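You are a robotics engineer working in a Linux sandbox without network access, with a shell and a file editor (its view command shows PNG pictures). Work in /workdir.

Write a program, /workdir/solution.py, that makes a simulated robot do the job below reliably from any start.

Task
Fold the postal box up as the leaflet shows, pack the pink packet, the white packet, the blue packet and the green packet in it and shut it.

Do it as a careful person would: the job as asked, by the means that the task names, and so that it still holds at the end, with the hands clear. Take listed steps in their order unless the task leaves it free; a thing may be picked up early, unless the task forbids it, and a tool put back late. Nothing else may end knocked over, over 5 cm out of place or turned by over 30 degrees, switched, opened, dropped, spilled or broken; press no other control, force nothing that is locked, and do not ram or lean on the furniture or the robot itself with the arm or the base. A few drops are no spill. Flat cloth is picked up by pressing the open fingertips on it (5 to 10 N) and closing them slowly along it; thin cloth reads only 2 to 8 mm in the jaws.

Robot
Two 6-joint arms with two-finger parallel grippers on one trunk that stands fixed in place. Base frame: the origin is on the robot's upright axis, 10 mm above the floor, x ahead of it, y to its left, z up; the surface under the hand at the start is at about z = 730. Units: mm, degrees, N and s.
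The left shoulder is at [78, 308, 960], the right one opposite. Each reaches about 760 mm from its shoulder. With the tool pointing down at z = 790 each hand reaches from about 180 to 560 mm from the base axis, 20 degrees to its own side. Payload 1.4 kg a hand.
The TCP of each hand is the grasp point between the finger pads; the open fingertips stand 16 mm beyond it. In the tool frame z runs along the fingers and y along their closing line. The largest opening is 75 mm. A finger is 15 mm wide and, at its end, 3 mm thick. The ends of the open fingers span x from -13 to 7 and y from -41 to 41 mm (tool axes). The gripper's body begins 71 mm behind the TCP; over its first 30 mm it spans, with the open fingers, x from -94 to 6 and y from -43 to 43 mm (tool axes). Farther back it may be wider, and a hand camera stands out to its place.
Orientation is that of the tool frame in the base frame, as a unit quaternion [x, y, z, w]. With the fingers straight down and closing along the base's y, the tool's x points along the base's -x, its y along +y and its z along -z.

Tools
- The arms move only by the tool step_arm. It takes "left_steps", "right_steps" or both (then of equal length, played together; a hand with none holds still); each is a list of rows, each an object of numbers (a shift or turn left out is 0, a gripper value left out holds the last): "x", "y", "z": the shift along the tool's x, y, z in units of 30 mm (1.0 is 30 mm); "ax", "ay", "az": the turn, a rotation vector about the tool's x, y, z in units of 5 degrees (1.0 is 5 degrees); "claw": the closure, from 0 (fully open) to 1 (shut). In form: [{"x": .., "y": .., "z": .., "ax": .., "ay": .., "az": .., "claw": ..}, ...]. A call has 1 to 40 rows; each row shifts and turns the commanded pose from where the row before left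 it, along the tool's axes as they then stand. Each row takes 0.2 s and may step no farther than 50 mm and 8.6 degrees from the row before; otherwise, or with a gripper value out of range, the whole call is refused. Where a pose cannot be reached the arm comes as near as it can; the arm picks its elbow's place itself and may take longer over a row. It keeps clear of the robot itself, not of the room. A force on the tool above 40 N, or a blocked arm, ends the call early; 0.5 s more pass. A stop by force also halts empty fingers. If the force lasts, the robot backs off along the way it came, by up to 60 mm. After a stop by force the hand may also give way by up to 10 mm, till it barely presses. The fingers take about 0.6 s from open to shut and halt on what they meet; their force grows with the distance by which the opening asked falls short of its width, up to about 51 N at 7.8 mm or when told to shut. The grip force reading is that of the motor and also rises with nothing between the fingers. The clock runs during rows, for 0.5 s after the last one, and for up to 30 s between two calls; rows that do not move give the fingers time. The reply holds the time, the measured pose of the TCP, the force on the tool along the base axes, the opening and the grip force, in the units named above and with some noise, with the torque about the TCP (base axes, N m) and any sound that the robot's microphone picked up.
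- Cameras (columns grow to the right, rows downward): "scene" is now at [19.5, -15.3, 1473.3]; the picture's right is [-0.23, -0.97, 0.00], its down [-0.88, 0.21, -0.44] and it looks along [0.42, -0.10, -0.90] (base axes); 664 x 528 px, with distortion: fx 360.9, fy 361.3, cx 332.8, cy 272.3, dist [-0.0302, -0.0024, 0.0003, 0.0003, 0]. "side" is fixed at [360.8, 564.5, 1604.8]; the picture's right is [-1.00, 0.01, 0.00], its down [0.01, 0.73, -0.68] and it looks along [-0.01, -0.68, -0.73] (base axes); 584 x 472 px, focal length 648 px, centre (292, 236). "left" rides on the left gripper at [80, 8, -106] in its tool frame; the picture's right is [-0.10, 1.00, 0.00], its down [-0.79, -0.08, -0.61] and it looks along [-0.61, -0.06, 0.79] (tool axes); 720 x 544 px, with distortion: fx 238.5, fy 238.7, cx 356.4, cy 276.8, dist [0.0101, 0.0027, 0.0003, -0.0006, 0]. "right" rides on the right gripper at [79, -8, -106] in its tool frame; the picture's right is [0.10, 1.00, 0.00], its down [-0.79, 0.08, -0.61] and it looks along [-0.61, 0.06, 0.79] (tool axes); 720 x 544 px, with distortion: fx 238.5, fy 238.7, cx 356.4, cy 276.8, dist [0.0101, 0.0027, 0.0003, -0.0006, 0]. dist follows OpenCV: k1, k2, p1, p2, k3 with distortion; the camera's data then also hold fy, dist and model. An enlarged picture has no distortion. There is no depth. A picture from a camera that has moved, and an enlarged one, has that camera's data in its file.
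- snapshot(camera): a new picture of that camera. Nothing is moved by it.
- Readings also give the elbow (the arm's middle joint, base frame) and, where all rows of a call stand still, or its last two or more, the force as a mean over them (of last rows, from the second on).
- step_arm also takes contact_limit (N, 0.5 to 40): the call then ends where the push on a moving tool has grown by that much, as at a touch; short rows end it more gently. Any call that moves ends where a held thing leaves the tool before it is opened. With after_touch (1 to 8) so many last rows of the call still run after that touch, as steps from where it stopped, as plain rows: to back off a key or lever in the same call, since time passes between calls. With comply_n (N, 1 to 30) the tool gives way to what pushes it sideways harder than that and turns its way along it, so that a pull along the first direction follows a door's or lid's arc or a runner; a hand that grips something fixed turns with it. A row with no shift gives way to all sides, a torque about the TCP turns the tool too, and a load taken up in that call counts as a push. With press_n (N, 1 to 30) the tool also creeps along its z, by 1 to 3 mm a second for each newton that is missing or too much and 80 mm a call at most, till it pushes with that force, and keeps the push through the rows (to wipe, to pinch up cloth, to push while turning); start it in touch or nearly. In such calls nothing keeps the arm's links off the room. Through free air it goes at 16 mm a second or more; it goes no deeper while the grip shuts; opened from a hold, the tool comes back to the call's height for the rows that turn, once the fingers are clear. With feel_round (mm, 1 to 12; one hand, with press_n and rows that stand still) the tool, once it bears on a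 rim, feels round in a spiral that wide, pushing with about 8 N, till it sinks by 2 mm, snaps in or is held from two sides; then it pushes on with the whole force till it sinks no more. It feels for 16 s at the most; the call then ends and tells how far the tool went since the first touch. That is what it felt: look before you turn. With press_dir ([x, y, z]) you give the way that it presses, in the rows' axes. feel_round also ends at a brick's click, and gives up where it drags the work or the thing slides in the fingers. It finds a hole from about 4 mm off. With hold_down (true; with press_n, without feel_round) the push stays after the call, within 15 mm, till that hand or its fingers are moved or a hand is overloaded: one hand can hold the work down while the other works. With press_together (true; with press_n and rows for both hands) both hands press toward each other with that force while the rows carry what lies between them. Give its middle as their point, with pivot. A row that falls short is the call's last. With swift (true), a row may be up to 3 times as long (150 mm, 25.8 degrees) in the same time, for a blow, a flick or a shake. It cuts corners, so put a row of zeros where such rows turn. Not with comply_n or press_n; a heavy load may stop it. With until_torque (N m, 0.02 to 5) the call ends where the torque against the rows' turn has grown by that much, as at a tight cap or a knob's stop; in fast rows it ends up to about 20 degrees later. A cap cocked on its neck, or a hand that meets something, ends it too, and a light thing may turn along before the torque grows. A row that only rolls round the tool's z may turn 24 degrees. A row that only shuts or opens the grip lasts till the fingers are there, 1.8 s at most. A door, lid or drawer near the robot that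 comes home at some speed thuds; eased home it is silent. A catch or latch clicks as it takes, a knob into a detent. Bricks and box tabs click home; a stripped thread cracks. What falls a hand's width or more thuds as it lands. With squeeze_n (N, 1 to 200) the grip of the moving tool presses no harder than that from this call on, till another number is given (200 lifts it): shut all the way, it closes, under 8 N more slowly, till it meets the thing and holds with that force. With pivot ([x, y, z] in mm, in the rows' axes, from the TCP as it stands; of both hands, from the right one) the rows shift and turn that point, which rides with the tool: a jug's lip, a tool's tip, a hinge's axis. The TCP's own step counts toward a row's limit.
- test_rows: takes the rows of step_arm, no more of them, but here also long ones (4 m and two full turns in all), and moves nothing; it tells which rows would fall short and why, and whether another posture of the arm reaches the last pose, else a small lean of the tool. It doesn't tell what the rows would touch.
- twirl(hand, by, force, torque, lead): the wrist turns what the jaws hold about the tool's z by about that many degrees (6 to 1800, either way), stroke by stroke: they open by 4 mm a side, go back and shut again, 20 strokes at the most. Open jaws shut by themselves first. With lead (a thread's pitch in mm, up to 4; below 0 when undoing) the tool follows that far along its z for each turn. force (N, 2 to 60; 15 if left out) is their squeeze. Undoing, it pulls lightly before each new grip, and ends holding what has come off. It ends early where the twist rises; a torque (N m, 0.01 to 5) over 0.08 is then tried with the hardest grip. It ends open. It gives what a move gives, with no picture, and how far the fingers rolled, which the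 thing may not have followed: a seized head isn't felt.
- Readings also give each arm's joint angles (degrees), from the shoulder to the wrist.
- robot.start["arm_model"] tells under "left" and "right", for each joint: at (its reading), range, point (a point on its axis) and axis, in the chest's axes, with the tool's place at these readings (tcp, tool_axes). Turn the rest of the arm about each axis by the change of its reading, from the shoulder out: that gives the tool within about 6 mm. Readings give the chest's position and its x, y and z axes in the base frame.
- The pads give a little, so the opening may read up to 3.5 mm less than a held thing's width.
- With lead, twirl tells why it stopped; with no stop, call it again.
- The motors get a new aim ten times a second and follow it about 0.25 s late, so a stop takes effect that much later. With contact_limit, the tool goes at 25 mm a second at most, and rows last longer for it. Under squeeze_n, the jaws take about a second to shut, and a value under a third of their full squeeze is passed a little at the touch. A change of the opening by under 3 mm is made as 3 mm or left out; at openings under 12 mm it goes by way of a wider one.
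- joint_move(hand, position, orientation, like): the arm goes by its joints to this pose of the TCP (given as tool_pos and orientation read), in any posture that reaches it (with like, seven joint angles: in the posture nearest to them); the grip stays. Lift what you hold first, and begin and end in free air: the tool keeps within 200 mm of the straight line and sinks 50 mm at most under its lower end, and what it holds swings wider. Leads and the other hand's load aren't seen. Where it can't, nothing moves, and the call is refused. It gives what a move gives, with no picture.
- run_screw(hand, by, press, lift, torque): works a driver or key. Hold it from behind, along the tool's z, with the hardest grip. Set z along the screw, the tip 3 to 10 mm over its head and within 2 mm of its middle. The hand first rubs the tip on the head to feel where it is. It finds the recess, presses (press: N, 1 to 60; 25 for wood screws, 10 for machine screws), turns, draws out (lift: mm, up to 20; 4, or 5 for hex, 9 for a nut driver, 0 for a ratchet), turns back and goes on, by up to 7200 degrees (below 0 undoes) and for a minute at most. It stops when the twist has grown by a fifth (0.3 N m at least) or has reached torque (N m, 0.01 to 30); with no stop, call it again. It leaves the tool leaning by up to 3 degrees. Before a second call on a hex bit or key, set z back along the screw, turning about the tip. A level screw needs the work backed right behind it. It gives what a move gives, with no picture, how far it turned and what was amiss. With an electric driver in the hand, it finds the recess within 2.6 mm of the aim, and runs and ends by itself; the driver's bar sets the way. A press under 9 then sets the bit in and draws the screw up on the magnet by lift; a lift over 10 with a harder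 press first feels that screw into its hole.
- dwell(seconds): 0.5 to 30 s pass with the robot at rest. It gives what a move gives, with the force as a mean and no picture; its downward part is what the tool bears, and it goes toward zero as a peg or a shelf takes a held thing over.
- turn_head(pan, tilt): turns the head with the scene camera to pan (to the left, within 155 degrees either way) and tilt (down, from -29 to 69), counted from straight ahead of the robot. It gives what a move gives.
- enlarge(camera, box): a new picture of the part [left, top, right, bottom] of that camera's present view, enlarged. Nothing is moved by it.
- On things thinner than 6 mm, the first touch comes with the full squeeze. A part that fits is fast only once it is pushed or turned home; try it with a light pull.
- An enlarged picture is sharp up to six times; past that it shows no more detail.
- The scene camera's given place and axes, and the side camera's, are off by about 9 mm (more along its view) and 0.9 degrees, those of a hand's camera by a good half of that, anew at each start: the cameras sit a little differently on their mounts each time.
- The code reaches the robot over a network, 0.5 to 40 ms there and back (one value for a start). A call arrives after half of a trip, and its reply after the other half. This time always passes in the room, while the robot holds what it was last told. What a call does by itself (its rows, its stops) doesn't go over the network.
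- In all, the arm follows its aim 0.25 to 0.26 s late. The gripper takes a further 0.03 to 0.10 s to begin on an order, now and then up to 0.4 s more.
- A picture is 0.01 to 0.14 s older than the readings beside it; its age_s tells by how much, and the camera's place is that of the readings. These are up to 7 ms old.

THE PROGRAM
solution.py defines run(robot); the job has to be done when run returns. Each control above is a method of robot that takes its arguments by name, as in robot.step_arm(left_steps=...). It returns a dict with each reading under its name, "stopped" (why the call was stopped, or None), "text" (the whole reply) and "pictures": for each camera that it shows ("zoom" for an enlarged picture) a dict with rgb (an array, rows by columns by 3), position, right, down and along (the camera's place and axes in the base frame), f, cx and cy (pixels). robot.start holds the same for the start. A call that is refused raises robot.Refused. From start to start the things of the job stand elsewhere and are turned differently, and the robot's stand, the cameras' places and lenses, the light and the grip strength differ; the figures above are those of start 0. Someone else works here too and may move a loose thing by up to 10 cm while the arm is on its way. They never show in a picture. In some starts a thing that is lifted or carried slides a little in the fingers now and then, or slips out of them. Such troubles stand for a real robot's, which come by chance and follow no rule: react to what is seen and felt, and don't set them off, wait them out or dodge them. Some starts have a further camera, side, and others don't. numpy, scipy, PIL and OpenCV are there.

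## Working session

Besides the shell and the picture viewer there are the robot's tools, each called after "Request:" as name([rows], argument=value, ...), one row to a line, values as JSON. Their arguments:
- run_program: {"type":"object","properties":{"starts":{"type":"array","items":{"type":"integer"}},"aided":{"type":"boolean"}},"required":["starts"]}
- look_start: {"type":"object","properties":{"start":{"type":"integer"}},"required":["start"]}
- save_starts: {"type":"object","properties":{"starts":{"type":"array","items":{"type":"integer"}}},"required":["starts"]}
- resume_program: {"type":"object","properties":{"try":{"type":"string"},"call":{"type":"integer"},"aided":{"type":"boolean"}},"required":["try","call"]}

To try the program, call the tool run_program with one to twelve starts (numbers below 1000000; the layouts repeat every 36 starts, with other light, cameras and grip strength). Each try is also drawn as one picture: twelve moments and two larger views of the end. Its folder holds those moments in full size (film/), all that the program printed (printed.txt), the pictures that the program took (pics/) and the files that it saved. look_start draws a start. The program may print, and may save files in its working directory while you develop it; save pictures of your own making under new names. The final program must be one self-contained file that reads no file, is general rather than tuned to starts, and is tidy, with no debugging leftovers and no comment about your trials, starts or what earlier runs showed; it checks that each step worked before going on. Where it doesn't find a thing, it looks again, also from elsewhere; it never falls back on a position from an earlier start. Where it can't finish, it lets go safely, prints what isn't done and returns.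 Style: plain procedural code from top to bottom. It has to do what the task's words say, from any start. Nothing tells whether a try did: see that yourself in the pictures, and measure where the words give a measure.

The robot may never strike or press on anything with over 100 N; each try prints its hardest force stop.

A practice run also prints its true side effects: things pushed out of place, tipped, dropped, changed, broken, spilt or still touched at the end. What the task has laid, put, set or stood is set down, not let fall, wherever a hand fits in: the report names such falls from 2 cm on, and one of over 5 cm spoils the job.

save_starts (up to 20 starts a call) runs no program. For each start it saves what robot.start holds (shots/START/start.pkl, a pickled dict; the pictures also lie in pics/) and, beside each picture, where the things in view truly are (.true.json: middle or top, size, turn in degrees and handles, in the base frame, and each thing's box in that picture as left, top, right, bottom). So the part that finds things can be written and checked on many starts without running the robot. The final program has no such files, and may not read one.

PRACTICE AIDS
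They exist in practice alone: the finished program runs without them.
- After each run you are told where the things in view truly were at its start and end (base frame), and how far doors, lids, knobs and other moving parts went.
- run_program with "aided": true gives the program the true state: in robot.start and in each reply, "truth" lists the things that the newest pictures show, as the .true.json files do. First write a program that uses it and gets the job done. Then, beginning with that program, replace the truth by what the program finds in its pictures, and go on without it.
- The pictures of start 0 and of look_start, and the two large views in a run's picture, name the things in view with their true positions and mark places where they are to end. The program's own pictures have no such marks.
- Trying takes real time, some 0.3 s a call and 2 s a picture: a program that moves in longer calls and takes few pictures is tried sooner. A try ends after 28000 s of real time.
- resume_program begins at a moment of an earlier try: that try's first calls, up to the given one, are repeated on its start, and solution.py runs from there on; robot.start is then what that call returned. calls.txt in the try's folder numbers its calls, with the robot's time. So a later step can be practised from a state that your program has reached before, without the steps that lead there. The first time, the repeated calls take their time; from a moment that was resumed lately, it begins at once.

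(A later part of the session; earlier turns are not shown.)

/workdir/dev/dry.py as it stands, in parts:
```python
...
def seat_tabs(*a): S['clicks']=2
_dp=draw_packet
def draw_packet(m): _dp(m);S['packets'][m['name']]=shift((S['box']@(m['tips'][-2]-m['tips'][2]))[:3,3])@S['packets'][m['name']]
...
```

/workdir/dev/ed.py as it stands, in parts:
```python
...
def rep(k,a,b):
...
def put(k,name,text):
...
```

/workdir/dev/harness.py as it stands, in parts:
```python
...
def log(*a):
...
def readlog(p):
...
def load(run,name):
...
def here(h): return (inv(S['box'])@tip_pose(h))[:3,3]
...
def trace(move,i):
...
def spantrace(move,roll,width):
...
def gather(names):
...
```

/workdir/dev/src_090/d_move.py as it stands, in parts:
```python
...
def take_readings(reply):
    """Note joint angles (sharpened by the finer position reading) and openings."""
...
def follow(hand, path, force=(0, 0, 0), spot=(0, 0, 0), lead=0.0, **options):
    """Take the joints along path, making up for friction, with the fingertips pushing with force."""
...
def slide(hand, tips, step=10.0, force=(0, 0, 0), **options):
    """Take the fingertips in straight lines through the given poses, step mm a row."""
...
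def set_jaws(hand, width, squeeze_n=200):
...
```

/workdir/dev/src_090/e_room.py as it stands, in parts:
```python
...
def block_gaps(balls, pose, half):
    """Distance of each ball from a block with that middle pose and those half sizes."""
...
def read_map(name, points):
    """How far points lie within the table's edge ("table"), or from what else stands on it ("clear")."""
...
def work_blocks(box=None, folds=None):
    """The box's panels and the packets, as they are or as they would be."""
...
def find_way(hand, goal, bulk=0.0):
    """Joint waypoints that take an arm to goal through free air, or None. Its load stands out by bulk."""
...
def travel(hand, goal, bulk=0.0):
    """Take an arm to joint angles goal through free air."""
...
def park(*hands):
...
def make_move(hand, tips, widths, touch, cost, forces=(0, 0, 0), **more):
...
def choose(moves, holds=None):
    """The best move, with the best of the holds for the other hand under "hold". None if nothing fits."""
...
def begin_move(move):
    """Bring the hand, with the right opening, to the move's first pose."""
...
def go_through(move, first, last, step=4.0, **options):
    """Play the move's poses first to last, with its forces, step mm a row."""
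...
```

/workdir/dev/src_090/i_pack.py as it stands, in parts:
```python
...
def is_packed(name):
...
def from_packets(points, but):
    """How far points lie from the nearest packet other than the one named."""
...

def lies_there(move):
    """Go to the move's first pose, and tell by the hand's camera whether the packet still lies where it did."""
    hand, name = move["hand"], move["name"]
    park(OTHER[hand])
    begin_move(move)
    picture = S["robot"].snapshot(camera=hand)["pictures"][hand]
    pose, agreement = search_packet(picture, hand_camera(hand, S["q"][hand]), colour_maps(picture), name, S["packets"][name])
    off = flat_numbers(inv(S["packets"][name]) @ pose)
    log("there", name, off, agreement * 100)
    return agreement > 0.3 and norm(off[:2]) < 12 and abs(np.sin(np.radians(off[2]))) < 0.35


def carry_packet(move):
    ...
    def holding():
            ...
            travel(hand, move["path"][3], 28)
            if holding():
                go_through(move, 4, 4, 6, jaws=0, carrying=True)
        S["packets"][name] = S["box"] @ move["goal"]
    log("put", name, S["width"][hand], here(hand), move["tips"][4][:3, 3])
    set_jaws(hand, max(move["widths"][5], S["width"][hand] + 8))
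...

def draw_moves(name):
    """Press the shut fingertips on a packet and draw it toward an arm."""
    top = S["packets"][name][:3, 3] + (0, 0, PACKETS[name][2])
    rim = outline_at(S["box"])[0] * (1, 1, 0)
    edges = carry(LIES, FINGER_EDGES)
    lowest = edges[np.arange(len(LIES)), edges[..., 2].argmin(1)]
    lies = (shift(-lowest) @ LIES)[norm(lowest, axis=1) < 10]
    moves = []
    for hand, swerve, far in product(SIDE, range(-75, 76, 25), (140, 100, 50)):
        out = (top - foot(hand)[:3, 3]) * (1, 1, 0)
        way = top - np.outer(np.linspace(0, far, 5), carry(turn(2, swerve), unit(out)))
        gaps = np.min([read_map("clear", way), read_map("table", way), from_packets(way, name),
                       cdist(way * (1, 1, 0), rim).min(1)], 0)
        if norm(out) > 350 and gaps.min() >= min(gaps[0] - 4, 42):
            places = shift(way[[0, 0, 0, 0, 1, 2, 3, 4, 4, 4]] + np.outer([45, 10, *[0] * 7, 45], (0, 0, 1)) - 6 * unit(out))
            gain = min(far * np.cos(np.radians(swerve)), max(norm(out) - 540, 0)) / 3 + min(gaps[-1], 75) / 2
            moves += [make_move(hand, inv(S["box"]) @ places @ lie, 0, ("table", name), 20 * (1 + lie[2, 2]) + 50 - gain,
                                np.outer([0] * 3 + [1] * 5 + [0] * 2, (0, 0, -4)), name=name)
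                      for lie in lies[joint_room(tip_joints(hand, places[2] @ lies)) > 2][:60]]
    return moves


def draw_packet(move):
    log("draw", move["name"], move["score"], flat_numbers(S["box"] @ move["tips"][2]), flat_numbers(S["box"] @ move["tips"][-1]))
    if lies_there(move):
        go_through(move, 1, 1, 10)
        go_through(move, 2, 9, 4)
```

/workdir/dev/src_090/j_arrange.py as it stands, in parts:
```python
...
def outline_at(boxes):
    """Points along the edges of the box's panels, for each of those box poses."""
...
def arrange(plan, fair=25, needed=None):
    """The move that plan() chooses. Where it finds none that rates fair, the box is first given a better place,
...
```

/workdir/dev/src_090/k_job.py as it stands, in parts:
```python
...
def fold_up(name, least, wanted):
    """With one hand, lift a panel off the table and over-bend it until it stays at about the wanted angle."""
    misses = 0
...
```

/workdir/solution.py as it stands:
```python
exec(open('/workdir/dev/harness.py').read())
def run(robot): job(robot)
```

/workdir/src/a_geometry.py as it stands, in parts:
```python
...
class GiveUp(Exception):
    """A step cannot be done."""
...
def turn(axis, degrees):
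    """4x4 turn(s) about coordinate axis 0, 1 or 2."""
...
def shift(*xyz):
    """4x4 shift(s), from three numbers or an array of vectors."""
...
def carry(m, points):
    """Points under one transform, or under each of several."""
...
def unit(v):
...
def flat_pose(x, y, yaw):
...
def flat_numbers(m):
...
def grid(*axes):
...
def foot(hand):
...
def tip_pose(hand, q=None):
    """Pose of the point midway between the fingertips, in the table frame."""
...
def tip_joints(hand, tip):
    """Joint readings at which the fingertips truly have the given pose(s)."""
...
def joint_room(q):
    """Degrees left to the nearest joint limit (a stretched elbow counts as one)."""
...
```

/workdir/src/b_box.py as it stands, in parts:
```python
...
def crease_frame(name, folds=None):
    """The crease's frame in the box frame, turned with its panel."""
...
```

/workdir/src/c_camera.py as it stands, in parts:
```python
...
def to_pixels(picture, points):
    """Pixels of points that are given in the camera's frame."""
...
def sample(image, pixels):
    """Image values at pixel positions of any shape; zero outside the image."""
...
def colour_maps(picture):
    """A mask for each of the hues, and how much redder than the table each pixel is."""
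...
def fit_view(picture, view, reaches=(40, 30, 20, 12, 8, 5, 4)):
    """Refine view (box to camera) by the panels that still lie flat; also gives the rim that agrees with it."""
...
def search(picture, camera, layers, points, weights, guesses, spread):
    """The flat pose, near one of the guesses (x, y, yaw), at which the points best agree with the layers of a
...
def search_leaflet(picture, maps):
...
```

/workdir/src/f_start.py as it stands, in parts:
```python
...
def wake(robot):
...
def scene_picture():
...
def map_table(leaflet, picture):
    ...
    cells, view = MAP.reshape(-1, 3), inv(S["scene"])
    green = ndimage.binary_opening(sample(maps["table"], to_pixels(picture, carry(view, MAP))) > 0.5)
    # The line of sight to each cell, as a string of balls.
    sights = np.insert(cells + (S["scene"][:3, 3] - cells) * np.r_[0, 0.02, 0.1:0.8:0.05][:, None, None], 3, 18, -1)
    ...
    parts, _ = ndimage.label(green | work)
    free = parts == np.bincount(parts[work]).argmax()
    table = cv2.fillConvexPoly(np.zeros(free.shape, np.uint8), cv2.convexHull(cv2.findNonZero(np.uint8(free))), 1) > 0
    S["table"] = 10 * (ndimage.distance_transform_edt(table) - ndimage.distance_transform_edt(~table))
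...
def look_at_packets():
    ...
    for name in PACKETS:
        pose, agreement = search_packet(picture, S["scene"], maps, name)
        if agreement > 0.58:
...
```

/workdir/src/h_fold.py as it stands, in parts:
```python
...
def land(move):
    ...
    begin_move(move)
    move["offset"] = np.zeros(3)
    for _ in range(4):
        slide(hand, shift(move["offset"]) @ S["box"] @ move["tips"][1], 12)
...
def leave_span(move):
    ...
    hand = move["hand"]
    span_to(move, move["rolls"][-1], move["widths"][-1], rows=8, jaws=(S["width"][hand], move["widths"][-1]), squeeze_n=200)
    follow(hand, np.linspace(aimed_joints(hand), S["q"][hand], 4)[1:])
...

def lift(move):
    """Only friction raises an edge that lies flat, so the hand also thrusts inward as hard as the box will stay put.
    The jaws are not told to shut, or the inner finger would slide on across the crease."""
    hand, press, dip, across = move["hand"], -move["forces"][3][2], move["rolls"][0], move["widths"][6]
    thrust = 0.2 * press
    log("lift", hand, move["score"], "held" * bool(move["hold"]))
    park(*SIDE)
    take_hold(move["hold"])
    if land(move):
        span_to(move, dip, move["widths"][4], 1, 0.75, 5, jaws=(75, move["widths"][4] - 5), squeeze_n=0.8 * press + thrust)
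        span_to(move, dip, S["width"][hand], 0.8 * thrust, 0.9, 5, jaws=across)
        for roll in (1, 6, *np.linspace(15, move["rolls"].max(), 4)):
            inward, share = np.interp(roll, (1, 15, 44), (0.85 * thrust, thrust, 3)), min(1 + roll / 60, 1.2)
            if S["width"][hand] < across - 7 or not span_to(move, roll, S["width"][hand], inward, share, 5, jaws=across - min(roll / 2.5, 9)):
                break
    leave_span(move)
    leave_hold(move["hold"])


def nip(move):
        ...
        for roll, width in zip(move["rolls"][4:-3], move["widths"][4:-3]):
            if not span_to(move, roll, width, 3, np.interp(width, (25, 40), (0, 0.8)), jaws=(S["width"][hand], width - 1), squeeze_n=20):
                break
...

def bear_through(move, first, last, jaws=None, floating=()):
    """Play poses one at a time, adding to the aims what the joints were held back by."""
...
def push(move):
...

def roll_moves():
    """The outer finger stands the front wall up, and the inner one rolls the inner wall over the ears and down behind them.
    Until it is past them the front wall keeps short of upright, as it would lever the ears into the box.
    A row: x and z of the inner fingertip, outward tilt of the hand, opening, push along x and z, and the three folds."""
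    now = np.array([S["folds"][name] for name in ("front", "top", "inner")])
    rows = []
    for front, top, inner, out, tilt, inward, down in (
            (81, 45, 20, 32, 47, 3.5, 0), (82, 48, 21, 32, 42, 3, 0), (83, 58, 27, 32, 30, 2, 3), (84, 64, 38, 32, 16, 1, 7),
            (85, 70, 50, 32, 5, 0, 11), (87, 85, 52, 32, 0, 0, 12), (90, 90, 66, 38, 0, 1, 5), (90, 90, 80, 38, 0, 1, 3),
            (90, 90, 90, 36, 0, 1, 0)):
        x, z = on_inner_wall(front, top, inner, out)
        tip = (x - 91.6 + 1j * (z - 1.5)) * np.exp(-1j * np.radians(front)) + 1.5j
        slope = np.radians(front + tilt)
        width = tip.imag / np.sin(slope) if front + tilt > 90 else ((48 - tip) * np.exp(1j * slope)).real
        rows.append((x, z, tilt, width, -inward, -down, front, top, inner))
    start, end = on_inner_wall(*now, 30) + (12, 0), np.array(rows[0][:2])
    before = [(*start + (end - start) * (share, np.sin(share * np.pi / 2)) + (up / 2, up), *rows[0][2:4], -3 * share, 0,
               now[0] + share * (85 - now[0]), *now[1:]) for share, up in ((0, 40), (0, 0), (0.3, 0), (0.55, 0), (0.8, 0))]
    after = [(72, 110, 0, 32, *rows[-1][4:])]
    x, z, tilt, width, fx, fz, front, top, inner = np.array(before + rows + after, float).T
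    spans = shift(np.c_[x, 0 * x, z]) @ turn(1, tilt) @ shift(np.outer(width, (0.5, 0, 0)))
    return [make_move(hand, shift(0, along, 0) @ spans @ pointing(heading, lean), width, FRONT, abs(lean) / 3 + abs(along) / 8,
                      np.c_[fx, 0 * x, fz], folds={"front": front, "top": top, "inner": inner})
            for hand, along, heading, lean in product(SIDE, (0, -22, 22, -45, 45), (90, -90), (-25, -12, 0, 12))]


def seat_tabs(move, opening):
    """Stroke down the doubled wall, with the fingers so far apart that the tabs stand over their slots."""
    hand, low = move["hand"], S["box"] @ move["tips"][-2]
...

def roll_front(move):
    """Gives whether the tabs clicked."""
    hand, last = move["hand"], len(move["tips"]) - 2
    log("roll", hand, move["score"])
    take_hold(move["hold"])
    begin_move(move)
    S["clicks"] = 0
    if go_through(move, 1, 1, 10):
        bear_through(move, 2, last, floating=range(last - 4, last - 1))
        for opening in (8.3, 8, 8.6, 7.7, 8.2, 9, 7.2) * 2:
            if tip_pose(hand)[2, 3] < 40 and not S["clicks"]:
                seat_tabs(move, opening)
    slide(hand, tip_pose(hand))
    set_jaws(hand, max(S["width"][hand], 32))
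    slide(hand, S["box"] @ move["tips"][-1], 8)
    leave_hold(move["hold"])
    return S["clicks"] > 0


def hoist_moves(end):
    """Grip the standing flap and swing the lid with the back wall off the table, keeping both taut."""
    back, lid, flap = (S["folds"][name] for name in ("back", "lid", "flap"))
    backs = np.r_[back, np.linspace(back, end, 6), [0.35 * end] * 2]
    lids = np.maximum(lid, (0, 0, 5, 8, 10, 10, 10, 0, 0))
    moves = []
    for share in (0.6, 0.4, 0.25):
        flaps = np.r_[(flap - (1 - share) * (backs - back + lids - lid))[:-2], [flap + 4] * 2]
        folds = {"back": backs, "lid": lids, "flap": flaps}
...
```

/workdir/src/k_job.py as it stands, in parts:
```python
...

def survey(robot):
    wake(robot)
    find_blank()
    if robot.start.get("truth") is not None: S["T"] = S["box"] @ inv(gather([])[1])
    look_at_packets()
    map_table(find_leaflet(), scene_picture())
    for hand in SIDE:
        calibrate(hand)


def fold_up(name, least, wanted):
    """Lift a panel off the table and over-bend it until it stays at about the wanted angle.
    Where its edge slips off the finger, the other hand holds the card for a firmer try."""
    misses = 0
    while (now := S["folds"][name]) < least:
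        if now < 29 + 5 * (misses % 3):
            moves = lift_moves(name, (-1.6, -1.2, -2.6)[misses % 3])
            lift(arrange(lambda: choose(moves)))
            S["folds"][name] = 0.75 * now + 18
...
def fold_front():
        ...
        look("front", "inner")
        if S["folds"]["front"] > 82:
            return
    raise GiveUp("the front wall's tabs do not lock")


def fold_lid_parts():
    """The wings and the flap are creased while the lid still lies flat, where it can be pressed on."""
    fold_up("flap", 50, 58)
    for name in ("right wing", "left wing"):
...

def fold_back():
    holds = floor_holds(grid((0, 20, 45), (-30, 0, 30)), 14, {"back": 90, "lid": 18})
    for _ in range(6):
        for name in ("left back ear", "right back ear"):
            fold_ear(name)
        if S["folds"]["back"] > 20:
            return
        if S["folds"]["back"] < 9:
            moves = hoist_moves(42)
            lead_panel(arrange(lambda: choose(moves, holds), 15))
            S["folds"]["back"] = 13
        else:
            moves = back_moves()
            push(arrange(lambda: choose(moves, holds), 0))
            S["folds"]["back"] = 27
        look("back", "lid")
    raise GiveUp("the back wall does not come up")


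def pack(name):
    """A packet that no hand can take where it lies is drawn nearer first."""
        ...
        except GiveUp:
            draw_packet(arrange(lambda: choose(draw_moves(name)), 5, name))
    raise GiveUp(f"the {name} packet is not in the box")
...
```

```bash
cd /workdir; cp -r src dev/src_094; cat > dev/e_.py <<'E'
from ed import *
put('h','span_to','''
def span_to(move, stages, rows=3, **options):
    """Roll the hand about its bearing fingertip, and shift it to suit the opening.
    A stage: roll, opening, inward push, and how far the load lies toward that fingertip (1) or the other (-1)."""
    hand, bearing = move["hand"], shift(move["offset"]) @ S["box"] @ move["bearing"]
    stages = np.vstack([move["stage"], stages])
    move["stage"] = stages[-1]
    roll, width, inward, share = np.vstack([np.linspace(a, b, rows + 1)[1:] for a, b in zip(stages, stages[1:])]).T
    halves = np.outer(width, (0, 0.5, 0))
    path = tip_joints(hand, bearing @ turn(0, roll) @ shift(halves) @ move["lie"])
    forces = move["forces"][3] - np.outer(inward, bearing[:3, 1])
    ok = np.isfinite(path).all() and follow(hand, path, forces, halves * np.c_[share] * np.sign(move["finger"]), **options)
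    spantrace(move, roll[-1], width[-1])
    return ok
''')
rep('h','''    move["offset"] = np.zeros(3)
''','''    move.update(offset=np.zeros(3), stage=(move["rolls"][0], 75, 0, 0.8))
''')
rep('h','span_to(move, move["rolls"][-1], move["widths"][-1], rows=8,','span_to(move, (move["rolls"][-1], move["widths"][-1], 0, 1), 8,')
put('h','lift','''
def lift(move):
    """Only a light grip keeps the edge on the fingertip. The jaws are not told to shut,
    or the inner finger would slide on across the crease."""
    hand, dip, span, across = move["hand"], move["rolls"][0], move["widths"][4], move["widths"][6]
    log("lift", hand, move["score"])
    park(*SIDE)
    if land(move):
        span_to(move, (dip, span, 1, 0.75), 5, jaws=(75, span - 5), squeeze_n=6 if move["seat"] else 14)
        if move["seat"]:
            span_to(move, (-3, S["width"][hand], 1, -0.8), jaws=across)
        span_to(move, (dip, S["width"][hand], 2.5, 0.7), jaws=across, squeeze_n=14)
        for roll in (1, 6, *np.linspace(15, move["rolls"].max(), 4)):
            stage = roll, S["width"][hand], 2.5, min(1 + roll / 60, 1.2)
            if S["width"][hand] < across - 7 or not span_to(move, stage, 4, jaws=across - min(roll / 2.5, 9)):
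                break
    leave_span(move)
''')
rep('h','span_to(move, roll, width, 3, np.interp(width, (25, 40), (0, 0.8)), jaws','span_to(move, (roll, width, 3, np.interp(width, (25, 40), (0, 0.8))), jaws')
rep('k','lift(arrange(lambda: choose(moves)))','lift({**arrange(lambda: choose(moves)), "seat": misses % 2 and now < 10})')
rep('k','''about the wanted angle.
    Where its edge slips off the finger, the other hand holds the card for a firmer try."""''','about the wanted angle."""')

put('h','bear_through','''
def bear_through(move, first, last, jaws=None, sinking=None):
    """Play poses one at a time, adding to the aims what the joints were held back by.
    With sinking, the hand keeps whatever height its push has brought it to, and stops once it is that low."""
    hand, hold = move["hand"], move.get("hold")
    braced, misses = np.zeros(3), [0]
    jaws = np.broadcast_to(move["widths"] if jaws is None else jaws, len(move["tips"]))
    aims = S["aim"]
    for i in list(range(first, last + 1)) + [last]:
        brace = -0.6 * move["forces"][i] * (1, 1, 0)
        if hold:
            place = S["want"][hold["hand"]]
            yielded = "lead" in hold and norm((tip_pose(hold["hand"]) - tip_pose(hold["hand"], place))[:3, 3]) > 2.5
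            if yielded:
                hold["lead"] = np.clip(hold["lead"] + 0.8 * (place - S["q"][hold["hand"]]), -MOST_LEAD, MOST_LEAD)
            if yielded or aims is not S["aim"] or norm(brace - braced) > 0.6 + 0.05 * norm(hold["forces"][-1]):
                braced, aims = brace, S["aim"]
                follow(hold["hand"], [place], S["box"][:3, :3] @ (hold["forces"][-1] + brace), lead=hold.get("lead", 0.0))
        goal = S["box"] @ move["tips"][i]
        if sinking:
            goal[2, 3] = tip_pose(hand)[2, 3]
            if goal[2, 3] < sinking:
                return True
        if not follow(hand, [tip_joints(hand, goal)], S["box"][:3, :3] @ move["forces"][i], lead=move.get("lead", 0.0), jaws=jaws[i]):
            return False
        if sinking:
            goal[2, 3] = tip_pose(hand)[2, 3]
        move["lead"] = np.clip(move.get("lead", 0.0) + 0.8 * (tip_joints(hand, goal) - S["q"][hand]), -MOST_LEAD, MOST_LEAD)
        trace(move, i)
        misses.append(norm((tip_pose(hand) - goal)[:3, 3]))
        if min(misses[-2:]) > 13 and not sinking:
            return False
    return not sinking
''')
put('h','roll_moves','''
def roll_moves():
    """The outer finger stands the front wall up, and the inner one rolls the inner wall over the ears and down behind them.
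    Until it bears on them the front wall keeps short of upright, as it would lever the ears into the box; then it is rocked.
    A row: x and z of the inner fingertip, outward tilt of the hand, opening, push along x and z, and the three folds."""
    now = np.array([S["folds"][name] for name in ("front", "top", "inner")])
    over = [(74, 50, 20, 32, 50, 2.5, 0), (75, 54, 22, 32, 44, 2.5, 0), (76, 64, 27, 33, 32, 1.5, 2), (77, 70, 32, 33, 17, 0.5, 4),
            (78, 75, 35, 33, 4, 0, 6)]
    rocked = [(front, 78, 35 + 0.7 * (front - 78), 34, 0, 0, down)
              for front, down in zip((78, 82, 85, 88, 91, 78, 84, 88, 92, 77, 85, 91), (9, 9, 10, 11, 12, 13, 14, 15, 16, 17, 18, 20))]
    closed = [(90, 86, 70, 38, 0, 1, 4), (90, 86, 84, 38, 0, 1, 2), (90, 90, 90, 36, 0, 1, 0)]
    rows = []
    for front, top, inner, out, tilt, inward, down in over + rocked + closed:
        x, z = on_inner_wall(front, top, inner, out)
        tip = (x - 91.6 + 1j * (z - 1.5)) * np.exp(-1j * np.radians(front)) + 1.5j
        slope = np.radians(front + tilt)
        width = tip.imag / np.sin(slope) if front + tilt > 90 else ((48 - tip) * np.exp(1j * slope)).real
        rows.append((x, z, tilt, width, -inward, -down, front, top, inner))
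    start, end = on_inner_wall(*now, 30) + (12, 0), np.array(rows[0][:2])
    before = [(*start + (end - start) * (share, np.sin(share * np.pi / 2)) + (up / 2, up), *rows[0][2:4], -2.5 * share, 0,
               now[0] + share * (74 - now[0]), *now[1:]) for share, up in ((0, 40), (0, 0), (0.35, 0), (0.7, 0))]
    after = [(72, 110, 0, 32, *rows[-1][4:])]
    x, z, tilt, width, fx, fz, front, top, inner = np.array(before + rows + after, float).T
    spans = shift(np.c_[x, 0 * x, z]) @ turn(1, tilt) @ shift(np.outer(width, (0.5, 0, 0)))
    return [make_move(hand, shift(0, along, 0) @ spans @ pointing(heading, lean), width, FRONT, abs(lean) / 3 + abs(along) / 8,
                      np.c_[fx, 0 * x, fz], folds={"front": front, "top": top, "inner": inner})
            for hand, along, heading, lean in product(SIDE, (0, -22, 22, -45, 45), (90, -90), (-25, -12, 0, 12))]
''')
put('h','seat_tabs','''
def seat_tabs(move, squeeze):
    """Stroke down the doubled wall, pinching it so lightly that the tabs stand over their slots."""
    hand, low = move["hand"], S["box"] @ move["tips"][-2]
    set_jaws(hand, 13)
    slide(hand, shift(0, 0, 14) @ low, 4)
    set_jaws(hand, 0, squeeze)
    log("pinch", squeeze, S["width"][hand], S["reply"][hand + "_finger_force"], [S["robot"].folds.get(k) for k in ("front", "top", "inner")])
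    slide(hand, low, 1.5, (0, 0, -3 - 0.6 * squeeze))
    log("down", S["width"][hand], S["reply"][hand + "_finger_force"], here(hand)[2], S["robot"].folds.get("top"))
    slide(hand, low)
''')
put('h','roll_front','''
def roll_front(move):
    """Gives whether the inner wall went down."""
    hand, last = move["hand"], len(move["tips"]) - 2
    log("roll", hand, move["score"])
    take_hold(move["hold"])
    begin_move(move)
    S["clicks"] = 0
    if down := go_through(move, 1, 1, 10) and bear_through(move, 2, 8) and bear_through(move, 9, last - 3, sinking=36):
        bear_through(move, last - 2, last)
        for squeeze in (9, 11, 13, 8, 10, 12, 15, 7, 11, 14):
            if S["clicks"] < 2:
                seat_tabs(move, squeeze)
    slide(hand, tip_pose(hand))
    set_jaws(hand, max(S["width"][hand], 32))
    slide(hand, S["box"] @ move["tips"][-1], 8)
    leave_hold(move["hold"])
    return down


def rail_holds(press):
    """Ways to press on the doubled wall's top, with the shut fingertips across it."""
    tips = [(shift(88.5, y, 51) @ turn(0, roll) @ pointing(heading), abs(y) / 4 + abs(roll) / 2)
            for y, heading, roll in product((0, -30, 30), (0, 180, 35, 145, -35, -145), (0, -15, 15))]
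    return [make_move(hand, shift(np.outer((50, 8, 0, 0), (0, 0, 1))) @ tip, 0, FRONT, cost, [(0, 0, 0)] * 3 + [(0, 0, -press)])
            for hand, (tip, cost) in product(SIDE, tips)]
''')
rep('k','''        if S["folds"]["front"] > 82:
            return
''','''        if S["folds"]["front"] > 82:
            for press in (15, 21, 27):
                if S["clicks"] < 2:
                    take_hold(hold := choose(rail_holds(press)))
                    log("rail", press, hold and here(hold["hand"]), S["robot"].folds.get("top"))
                    leave_hold(hold)
            return
''')
put('k','fold_back','''
def fold_back():
    """The lid is hoisted until a fingertip has room under it, and then pushed up."""
    holds = floor_holds(grid((0, 20, 45), (-30, 0, 30)), 14, {"back": 90, "lid": 18})
    for tries in range(7):
        for name in ("left back ear", "right back ear"):
            fold_ear(name)
        if S["folds"]["back"] > 20 - tries:
            return
        if carry(crease_frame("lid"), (0, 155, 0))[2] < 38 - 2 * tries:
            moves = hoist_moves(42)
            lead_panel(arrange(lambda: choose(moves, holds), 15))
            S["folds"].update(back=9, lid=7)
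        else:
            moves = back_moves()
            push(arrange(lambda: choose(moves, holds), 0))
            S["folds"]["back"] = 27
        look("back", "lid")
    raise GiveUp("the back wall does not come up")
''')
put('i','draw_moves','''
def draw_moves(name):
    """Hook the shut fingertips over a packet's far edge and draw it toward an arm."""
    packet, half = work_blocks()[name]
    middle = np.r_[packet[:2, 3], max(2 * half[2] - 15, 7)]
    rim = outline_at(S["box"])[0] * (1, 1, 0)
    edges = carry(LIES, FINGER_EDGES)
    lowest = edges[np.arange(len(LIES)), edges[..., 2].argmin(1)]
    all_lies = (shift(-lowest * (0, 0, 1)) @ LIES)[norm(lowest, axis=1) < 10]
    moves = []
    for hand, swerve in product(SIDE, range(-75, 76, 15)):
        out = (middle - foot(hand)[:3, 3]) * (1, 1, 0)
        away = carry(turn(2, swerve), unit(out))
        lies = all_lies[joint_room(tip_joints(hand, shift(middle + 45 * away) @ all_lies)) > 2][:60]
        beyond = np.arange(90, 10, -3)
        points = carry(lies, FINGER_EDGES)[:, None] + middle + np.outer(beyond, away)[:, None]
        meets = beyond[(block_gaps(np.insert(points, 3, 0, -1), packet, half).min(-1) < 0).argmax(1)]
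        skew = np.degrees(np.arccos(np.abs(away @ packet[:3, :3]).max()))
        for far in (140, 100, 50):
            way = middle - np.outer(np.linspace(0, far, 7), away)
            gaps = np.min([read_map("clear", way), read_map("table", way), from_packets(way, name), cdist(way * (1, 1, 0), rim).min(1)], 0)
            if norm(out) > 350 and gaps.min() >= min(gaps[0] - 4, 42):
                gain = min(far * np.cos(np.radians(swerve)), max(norm(out) - 540, 0)) / 3 + min(gaps[-1], 75) / 2
                places = way[[0, 0, 0, 1, 2, 3, 4, 5, 6, 6]] + np.outer([50, 22, *[0] * 7, 50], (0, 0, 1)) + np.outer([0, 9, 9, *[0] * 6, 25], away)
                moves += [make_move(hand, inv(S["box"]) @ shift(places + meet * away) @ lie, 0, ("table", name),
                                    20 * (1 + lie[2, 2]) + 25 * abs(np.cross(away, lie[:3, 2])[2]) + skew / 3 + 50 - gain, name=name)
                          for lie, meet in zip(lies, meets) if meet < 80]
    return moves
''')
put('i','draw_packet','''
def draw_packet(move):
    log("draw", move["name"], move["score"], flat_numbers(S["packets"][move["name"]]), (S["box"] @ move["tips"][-2])[:3, 3])
    if lies_there(move):
        bear_through(move, 1, 8)
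        go_through(move, 9, 9, 8)
''')
put('i','lies_there','''
def lies_there(move):
    """Go to the move's first pose, and tell by the hand's camera whether the packet still lies where it did."""
    hand, name = move["hand"], move["name"]
    park(OTHER[hand])
    begin_move(move)
    before = S["packets"][name]
    missed = spot_packets(hand, [name])
    off = flat_numbers(inv(before) @ S["packets"][name])
    log("there", name, off)
    return not missed and norm(off[:2]) < 12 and abs(np.sin(np.radians(off[2]))) < 0.35
''')
rep('i','''            if holding():
                go_through(move, 4, 4, 6, jaws=0, carrying=True)
        S["packets"][name] = S["box"] @ move["goal"]
''','''            if holding():
                go_through(move, 4, 4, 6, jaws=0, carrying=True)
                S["packets"][name] = S["box"] @ move["goal"]
''')
put('f','look_at_packets','''
def spot_packets(camera, names):
    """Note where a camera sees the named packets. Gives those that it misses."""
    picture = S["robot"].snapshot(camera=camera)["pictures"][camera]
    maps = colour_maps(picture)
    finds = {name: search_packet(picture, camera_pose(camera), maps, name) for name in names}
    S["packets"].update({name: pose for name, (pose, agreement) in finds.items() if agreement > 0.5})
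    if any(a < 0.6 for _, a in finds.values()): log("faint", camera, *[f"{n} {100 * a:.0f}" for n, (_, a) in finds.items() if a < 0.6])
    return [name for name in names if finds[name][1] <= 0.5]


def look_at_packets():
    """A packet that is hidden from the scene camera, and was not laid in the box, is sought with the hands' cameras."""
    park(*SIDE)
    missed = [name for name in spot_packets("scene", PACKETS) if name not in S["packets"] or not is_packed(name)]
    for hand in SIDE:
        for q in view_poses(hand)[::2] if missed else ():
            if missed and find_way(hand, q):
                travel(hand, q)
                missed = spot_packets("scene", spot_packets(hand, missed))
        park(hand)
    if lost := set(missed) - set(S["packets"]):
        raise GiveUp(f"the {min(lost)} packet is not in sight")
''')
put('c','search_packet','''
def search_packet(picture, camera, maps, name):
    """A packet is a block of its colour with a white label on top, and table or card around it."""
    half = np.array(PACKETS[name]) / 2
    points = grid(np.arange(-55, 56, 5), np.arange(-45, 46, 5), [half[2]])
    beyond = (np.abs(points[:, :2]) - half[:2]).max(1)
    label = (np.abs(points[:, :2]) < (17, 12)).all(1)
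    body, ring = (beyond < 0) & ~label, (beyond > 3) & (beyond < 18)
    points[label, 2] *= 2
    weights = np.c_[body / body.sum() - ring / ring.sum(), 0.5 * label / label.sum(), ring / ring.sum() - body / body.sum()]
    spots = grid(np.arange(100, 900, 5), np.arange(-750, 750, 5), [half[2]]).reshape(160, 300, 3)
    ground = maps["table"] + maps["card"]
    plan = sample(maps[name], to_pixels(picture, carry(inv(camera), spots)))
    blob = (cv2.blur(plan, (11, 11)) - cv2.blur(plan, (25, 25)))[::2, ::2].ravel()
    guesses = np.vstack([grid([x], [y], np.arange(0, 180, 20)) for x, y, _ in spots[::2, ::2].reshape(-1, 3)[np.argsort(-blob)[:160]]])
    return search(picture, camera, [maps[name], maps["white"], ground], points, weights / 2.5, guesses, (4, 4, 9))
''')
put('k','survey','''
def survey(robot):
    """The arms are measured against the blank, so all is done again if that was moved meanwhile."""
    wake(robot)
    for _ in range(3):
        S["cal"] = dict.fromkeys(SIDE, CAL_MEAN)
        find_blank()
        if robot.start.get("truth") is not None: S.pop("T", 0); S["T"] = S["box"] @ inv(gather([])[1])
        spot_packets("scene", PACKETS)
        map_table(find_leaflet(), scene_picture())
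        measured = all(calibrate(hand) for hand in SIDE)
        view, _ = fit_view(box_picture(), inv(S["scene"]) @ S["box"], (24, 16, 10, 6, 4, 3))
        moved = flat_numbers(inv(S["box"]) @ S["scene"] @ view)
        log("moved", moved * 10)
        if measured and norm(moved * (1, 1, 3)) < 3:
            return look_at_packets()
    raise GiveUp("the hands' cameras cannot be matched with the flat box")
''')
E
cd dev; python3 e_.py; cd ..; cat > dev/x.py <<'E'
exec(open('/workdir/dev/harness.py').read())
for run in ((90,37),(90,62)):
    load(run,'end');out={}
    for n,c,k,x in readlog(run):
        if 'left_tool_pos' in x: take_readings(x)
        if c=='snapshot' and n>10:
            cam=k['camera'];p=x['pictures'][cam];maps=colour_maps(p);tr={}
            for t in x['truth']:
                if t['name']=='packet': tr[min(PACKETS,key=lambda n:norm(np.sort(PACKETS[n])-np.sort(t['size'])))]=S['T']@flat_pose(*t['centre'][:2],t['yaw'])
            for name in PACKETS:
                t0=time.time();pose,a=search_packet(p,camera_pose(cam),maps,name);dt=time.time()-t0
                e=norm((pose-tr[name])[:2,3]) if name in tr else -1
                out.setdefault((cam=='scene','hit' if 0<=e<15 else 'absent' if e<0 else 'wrong'),[]).append((round(a*100),name[0],n,round(e)))
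    for k,v in sorted(out.items()): v.sort();print(run,k,len(v),v[:5] if k[1]=='hit' else v[-5:],'maxerr',max([x[3] for x in v if x[0]>50],default=0))
print(dt)
E
OMP_NUM_THREADS=1 python3 dev/x.py
```

```text
(90, 37) (False, 'hit') 44 [(18, 'g', 28, 12), (39, 'g', 25, 9), (43, 'g', 31, 11), (51, 'b', 72, 12), (52, 'p', 16, 6)] maxerr 13
(90, 37) (False, 'wrong') 92 [(65, 'w', 66, 551), (66, 'w', 25, 145), (67, 'w', 51, 515), (68, 'w', 46, 20), (68, 'w', 54, 508)] maxerr 960
(90, 37) (True, 'hit') 76 [(53, 'b', 662, 14), (54, 'b', 642, 14), (54, 'b', 646, 13), (54, 'b', 650, 14), (54, 'b', 654, 14)] maxerr 14
(90, 62) (False, 'hit') 48 [(28, 'b', 70, 12), (32, 'b', 82, 13), (43, 'g', 76, 12), (49, 'b', 47, 12), (54, 'p', 76, 4)] maxerr 14
(90, 62) (False, 'wrong') 92 [(74, 'w', 58, 26), (75, 'w', 50, 16), (76, 'w', 44, 20), (77, 'w', 73, 20), (80, 'w', 76, 19)] maxerr 734
(90, 62) (True, 'hit') 108 [(66, 'g', 16, 5), (66, 'g', 19, 4), (66, 'g', 319, 4), (66, 'g', 602, 4), (66, 'g', 913, 4)] maxerr 6
0.04580044746398926
```

```bash
cd /workdir; cat > dev/e_.py <<'E'
from ed import *
rep('c','''    plan = sample(maps[name], to_pixels(picture, carry(inv(camera), spots)))
''','''    steep = norm(spots - camera[:3, 3], axis=-1) < 1.9 * camera[2, 3]
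    plan = steep * sample(maps[name], to_pixels(picture, carry(inv(camera), spots)))
''')
rep('f','def spot_packets(camera, names):','def spot_packets(camera, names, least=0.5):')
rep('f','if agreement > 0.5})','if agreement > least})')
rep('f','[1] <= 0.5]','[1] <= least]')
rep('i','spot_packets(hand, [name])','spot_packets(hand, [name], 0.3)')
E
cd dev; python3 e_.py; cd ..; OMP_NUM_THREADS=1 python3 dev/x.py; grep -n "there blue" runs/090_start37/o.txt | head -2; cat > dev/y.py <<'E'
exec(open('/workdir/dev/harness.py').read())
ims=[]
for n,c,k,x in readlog((90,37)):
    if 632<n<650:
        b=[t for t in x.get('truth') or [] if t['name']=='packet' and abs(sorted(t['size'])[0]-21)<1]
        print(n,c,k.get('camera',''),b and (b[0]['centre'],b[0]['yaw'],b[0].get('tilt')),end=' | ')
        if c=='snapshot': ims.append(cv2.resize(x['pictures'][k['camera']]['rgb'],(664,528)))
cv2.imwrite('/tmp/a.png',np.hstack(ims[2:4])[...,::-1])
E
python3 dev/y.py
```

```text
(90, 37) (False, 'hit') 38 [(18, 'g', 28, 12), (39, 'g', 25, 9), (43, 'g', 31, 11), (52, 'p', 16, 6), (54, 'g', 63, 13)] maxerr 13
(90, 37) (False, 'wrong') 98 [(62, 'w', 69, 519), (64, 'w', 384, 142), (65, 'w', 54, 715), (65, 'w', 396, 224), (66, 'w', 25, 145)] maxerr 723
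(90, 37) (True, 'hit') 76 [(53, 'b', 662, 14), (54, 'b', 642, 14), (54, 'b', 646, 13), (54, 'b', 650, 14), (54, 'b', 654, 14)] maxerr 14
(90, 62) (False, 'hit') 27 [(32, 'b', 82, 13), (49, 'b', 47, 12), (69, 'b', 41, 7), (69, 'g', 82, 6), (69, 'w', 38, 6)] maxerr 11
(90, 62) (False, 'wrong') 113 [(61, 'w', 1340, 362), (61, 'w', 1375, 361), (62, 'w', 32, 631), (64, 'w', 26, 350), (65, 'w', 41, 274)] maxerr 631
(90, 62) (True, 'hit') 108 [(66, 'g', 16, 5), (66, 'g', 19, 4), (66, 'g', 319, 4), (66, 'g', 602, 4), (66, 'g', 913, 4)] maxerr 6
0.05531573295593262
97:[640] there blue [-50.8 -32.8   2.4] 74.6
100:[644] there blue [-44.2 -43.2  11.6] 38.5
633 step_arm  ([516.0, 144.0, 753.0], 81.0, 0) | 634 enlarge scene ([516.0, 144.0, 753.0], 81.0, 0) | 635 enlarge left ([516.0, 144.0, 753.0], 81.0, 0) | 636 enlarge right ([516.0, 144.0, 753.0], 81.0, 0) | 637 snapshot scene ([516.0, 144.0, 753.0], 81.0, 0) | 638 step_arm  ([516.0, 144.0, 753.0], 81.0, 0) | 639 step_arm  ([541.0, 89.0, 753.0], 81.0, 0) | 640 snapshot left ([542.0, 88.0, 753.0], 81.0, 0) | 641 step_arm  ([552.0, 65.0, 753.0], 83.0, 0) | 642 snapshot scene ([552.0, 65.0, 753.0], 83.0, 0) | 643 step_arm  ([552.0, 65.0, 753.0], 83.0, 0) | 644 snapshot left ([552.0, 65.0, 753.0], 83.0, 0) | 645 step_arm  ([552.0, 65.0, 753.0], 83.0, 0) | 646 snapshot scene ([552.0, 65.0, 753.0], 83.0, 0) | 647 step_arm  ([552.0, 65.0, 753.0], 83.0, 0) | 648 snapshot left ([552.0, 65.0, 753.0], 83.0, 0) | 649 step_arm  ([552.0, 65.0, 753.0], 83.0, 0) | 
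```

View /tmp/a.png

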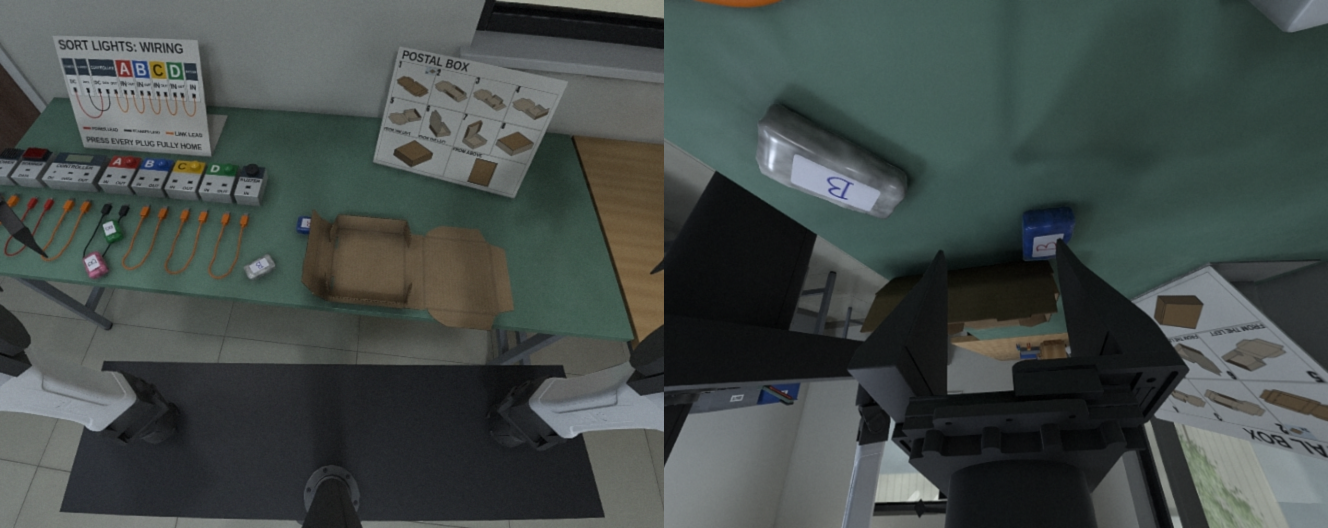

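```bash
cd /workdir; cat > dev/y.py <<'E'
exec(open('/workdir/dev/harness.py').read())
load((90,37),'cal')
L=[x for x in readlog((90,37))[:14] if x[1]=='snapshot' and x[2]['camera']=='scene']
p=L[-1][3]['pictures']['scene'];maps=colour_maps(p)
im=cv2.resize(p['rgb'],None,fx=2,fy=2);m=cv2.resize(np.uint8(maps['table']*255),None,fx=2,fy=2)
for x,y in to_pixels(p,carry(inv(S['scene']),MAP[S['clear']==0])): cv2.circle(im,(int(2*x),int(2*y)),2,(255,0,0),-1)
cv2.imwrite('/tmp/a.png',np.hstack([im[100:700,:700],np.dstack([m]*3)[100:700,:700]])[...,::-1])
E
python3 dev/y.py; cat dev/fakesurvey.py; ls shots | wc -l
```

```text
import json
def fake_survey(s):
    p_=f'/workdir/dev/sv_{s}.pkl'
    if os.path.exists(p_): S.update(pickle.load(open(p_,'rb')));return
    st=pickle.load(open(f'/workdir/shots/{s}/start.pkl','rb'))
    th=json.load(open(f'/workdir/shots/{s}/pics/000_side.true.json'))['things']+json.load(open(f'/workdir/shots/{s}/pics/000_scene.true.json'))['things']
    r=S.get('robot');S.clear();S.update(robot=r,q={},width={},unsure=set(),cal=dict.fromkeys(SIDE,CAL_MEAN));truth_state(th);B=S['box'];S['table_z']=truebox(th)[0][2]-1.5
    S['folds']=dict.fromkeys(CREASES,0.);take_readings(st);S.pop('reply')
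    p=S['scene_picture']=st['pictures']['scene'];S['scene']=shift(0,0,-740)@stated_pose(p);S['box']=flat_pose(400,0,0);maps=colour_maps(p)
    b,sc=search_box(p,maps,flat_numbers(B)+grid((-20,0,20),(-20,0,20),(0,)))
    view,tr=fit_view(p,inv(S['scene'])@b,(12,8,5,4,3));S['scene']=B@inv(view);S['box']=B
    a=search_leaflet(p,maps);sc=S['scene'];p2=st['pictures']['side'];S['scene']=shift(0,0,-S['table_z'])@stated_pose(p2);b=search_leaflet(p2,colour_maps(p2));S['scene']=sc
    print(s,f'{a[1]:.2f} {b[1]:.2f} {norm((a[0]-b[0])[:3,3]):.0f}',end=' | ');map_table(max(a,b,key=lambda x:x[1])[0],p)
    S['q']=dict.fromkeys(SIDE,PARKED);S['want']=dict(S['q']);S['aim']={h:foot(h)@arm_frames(h,PARKED)[-1] for h in SIDE};S['things']=th
    pickle.dump({k:v for k,v in S.items() if k!='robot'},open(p_,'wb'))
36
```

View /tmp/a.png

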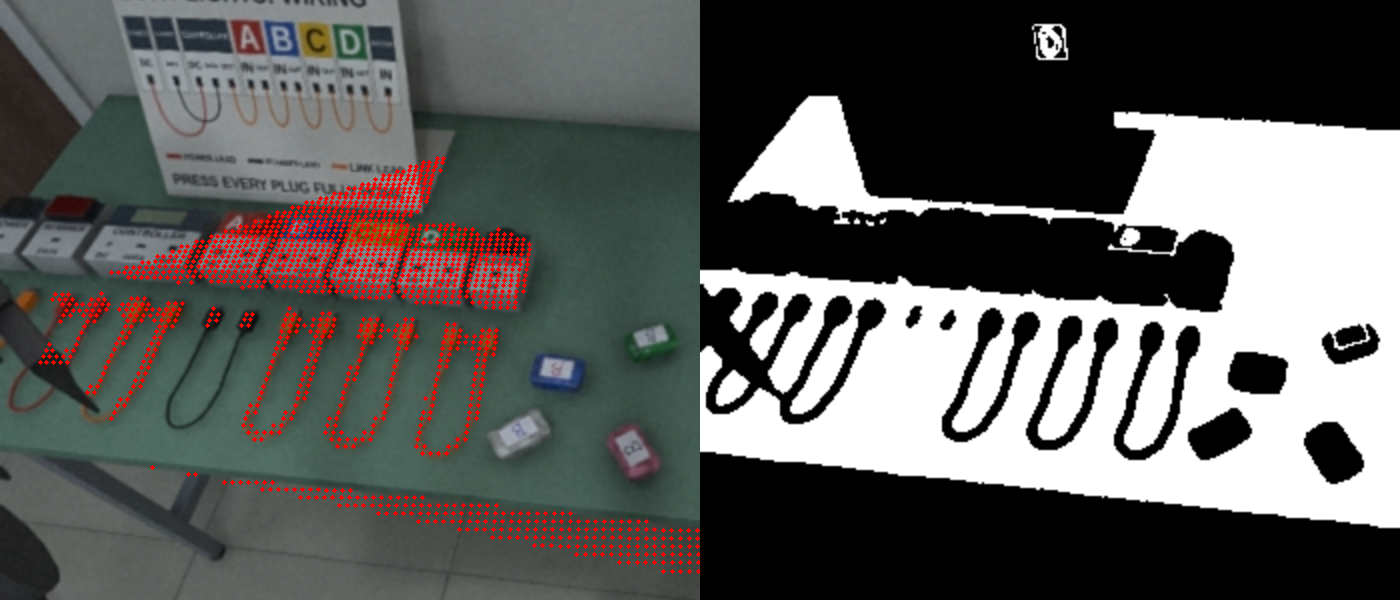

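```bash
cd /workdir; cat > dev/e_.py <<'E'
from ed import *
rep('f','''    green = ndimage.binary_opening(sample(maps["table"], to_pixels(picture, carry(view, MAP))) > 0.5)
''','''    thin = cv2.dilate(cv2.morphologyEx(maps["light"], cv2.MORPH_BLACKHAT, np.ones((7, 7))), np.ones((3, 3))) > 0.2
    green = ndimage.binary_opening(sample(maps["table"] * ~thin, to_pixels(picture, carry(view, MAP))) > 0.5)
''')
rep('f','cv2.findNonZero(np.uint8(free))','cv2.findNonZero(np.uint8(free & green))')
E
cd dev; python3 e_.py; cd ..; cat > dev/y.py <<'E'
exec(open('/workdir/dev/harness.py').read())
ims=[]
for run in ((90,37),(90,62)):
    load(run,'cal')
    for x in readlog(run)[:20]:
        if 'left_tool_pos' in x[3]: take_readings(x[3])
        if x[1]=='snapshot' and x[2]['camera']=='scene': p=x[3]['pictures']['scene'];q=dict(S['q'])
    S['q']=q;maps=colour_maps(p);map_table(search_leaflet(p,maps)[0],p)
    im=p['rgb'].copy();im[maps['table']>0,1]+=40
    for x,y in to_pixels(p,carry(inv(S['scene']),MAP[S['clear']==0])): cv2.circle(im,(int(x),int(y)),1,(255,0,0),-1)
    for x,y in to_pixels(p,carry(inv(S['scene']),MAP[S['table']==10])): cv2.circle(im,(int(x),int(y)),1,(255,255,0),-1)
    ims.append(im[:430])
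cv2.imwrite('/tmp/a.png',np.hstack(ims)[...,::-1])
E
python3 dev/y.py
```

```text
(no output)
```

View /tmp/a.png

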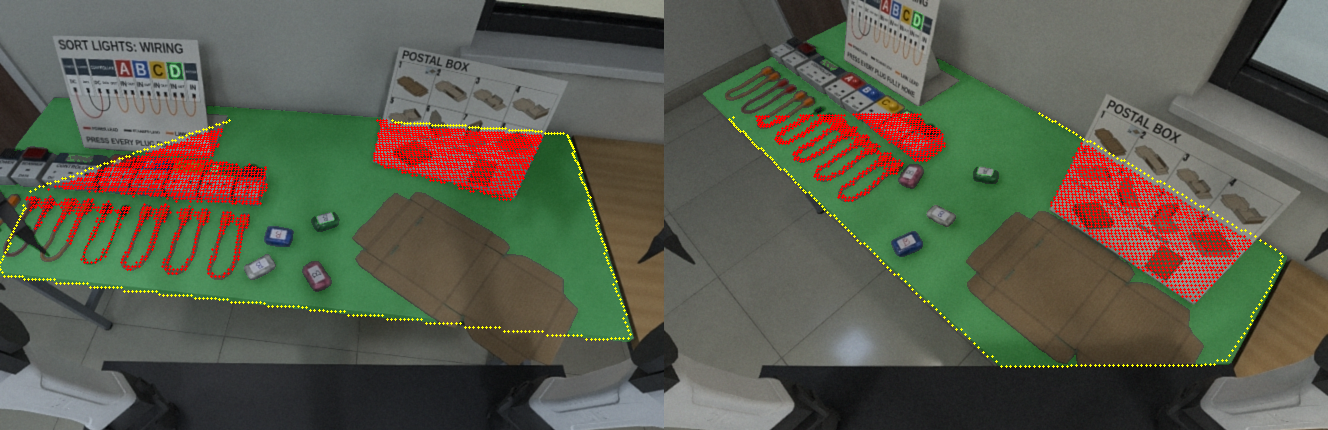

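```bash
cd /workdir; cat > dev/e_.py <<'E'
from ed import *
rep('f','''    free = parts == np.bincount(parts[work]).argmax()
''','''    free = (parts == np.bincount(parts[work]).argmax()) & green | (block_gaps(np.insert(MAP, 3, 40, -1), *work_blocks()["floor"]) < 0)
''')
rep('f','np.uint8(free & green)','np.uint8(free)')
E
cd dev; python3 e_.py; cd ..; python3 dev/y.py; rm dev/sv_*.pkl; sed -i 's/xargs -n1 -P2 python3/xargs -n1 -P2 timeout 500 python3/' dev/dryall; time dev/dryall 2 6 26 11
```

```text
2 0.89 1.24 650 | 2 75 s place 4 tow 4 aside 2 draw 0 low push11 lead27 push34 | [636] GIVEUP the front wall's tabs do not lock ['4']
6 0.74 1.27 14 | 6 82 s place 3 tow 3 aside 2 draw 0 low push25 lead28 push37 | [630] GIVEUP the front wall's tabs do not lock ['4']
11 0.88 1.23 25 | 11 85 s place 2 tow 2 aside 2 draw 0 low push18 lead31 roll33 | [632] GIVEUP the front wall's tabs do not lock ['4']
26 0.63 1.13 5 | 26 76 s place 3 tow 3 aside 2 draw 0 low lead30 push34 roll42 | [628] GIVEUP the front wall's tabs do not lock ['4']
real	2m48.033s
user	5m5.869s
sys	0m9.989s
```

```bash
cd /workdir; python3 - <<'E'
s=open('dev/dry.py').read()
s=s.replace("_dp=draw_packet","_bt=bear_through\ndef bear_through(*a,**k): return _bt(*a,**k) or bool(k.get('sinking'))\n_dp=draw_packet")
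open('dev/dry.py','w').write(s)
E
time dev/dryall 4 26; grep -h draw /tmp/dry/{4,26}/o.txt
```

```text
4 0.93 1.26 18 | 4 86 s place 8 tow 6 aside 2 draw 2 low push12 lead28 lift37 | ok ['12']
26 81 s place 6 tow 4 aside 2 draw 2 low push16 lead30 push34 | ok ['12']
[668] draw green 41.6 [720. -71.   6.] [ 701.  -170.2   14.5]
[681] draw green 53.6 [ 691.9 -217.3    6. ] [ 657.8 -243.5   18.4]
[651] draw green 15.4 [718.  30.  75.] [706.1 118.2  17.7]
[664] draw green 65.0 [698.1 177.7  75. ] [612.6 219.1  17. ]
real	1m26.048s
user	2m39.929s
sys	0m5.780s
```

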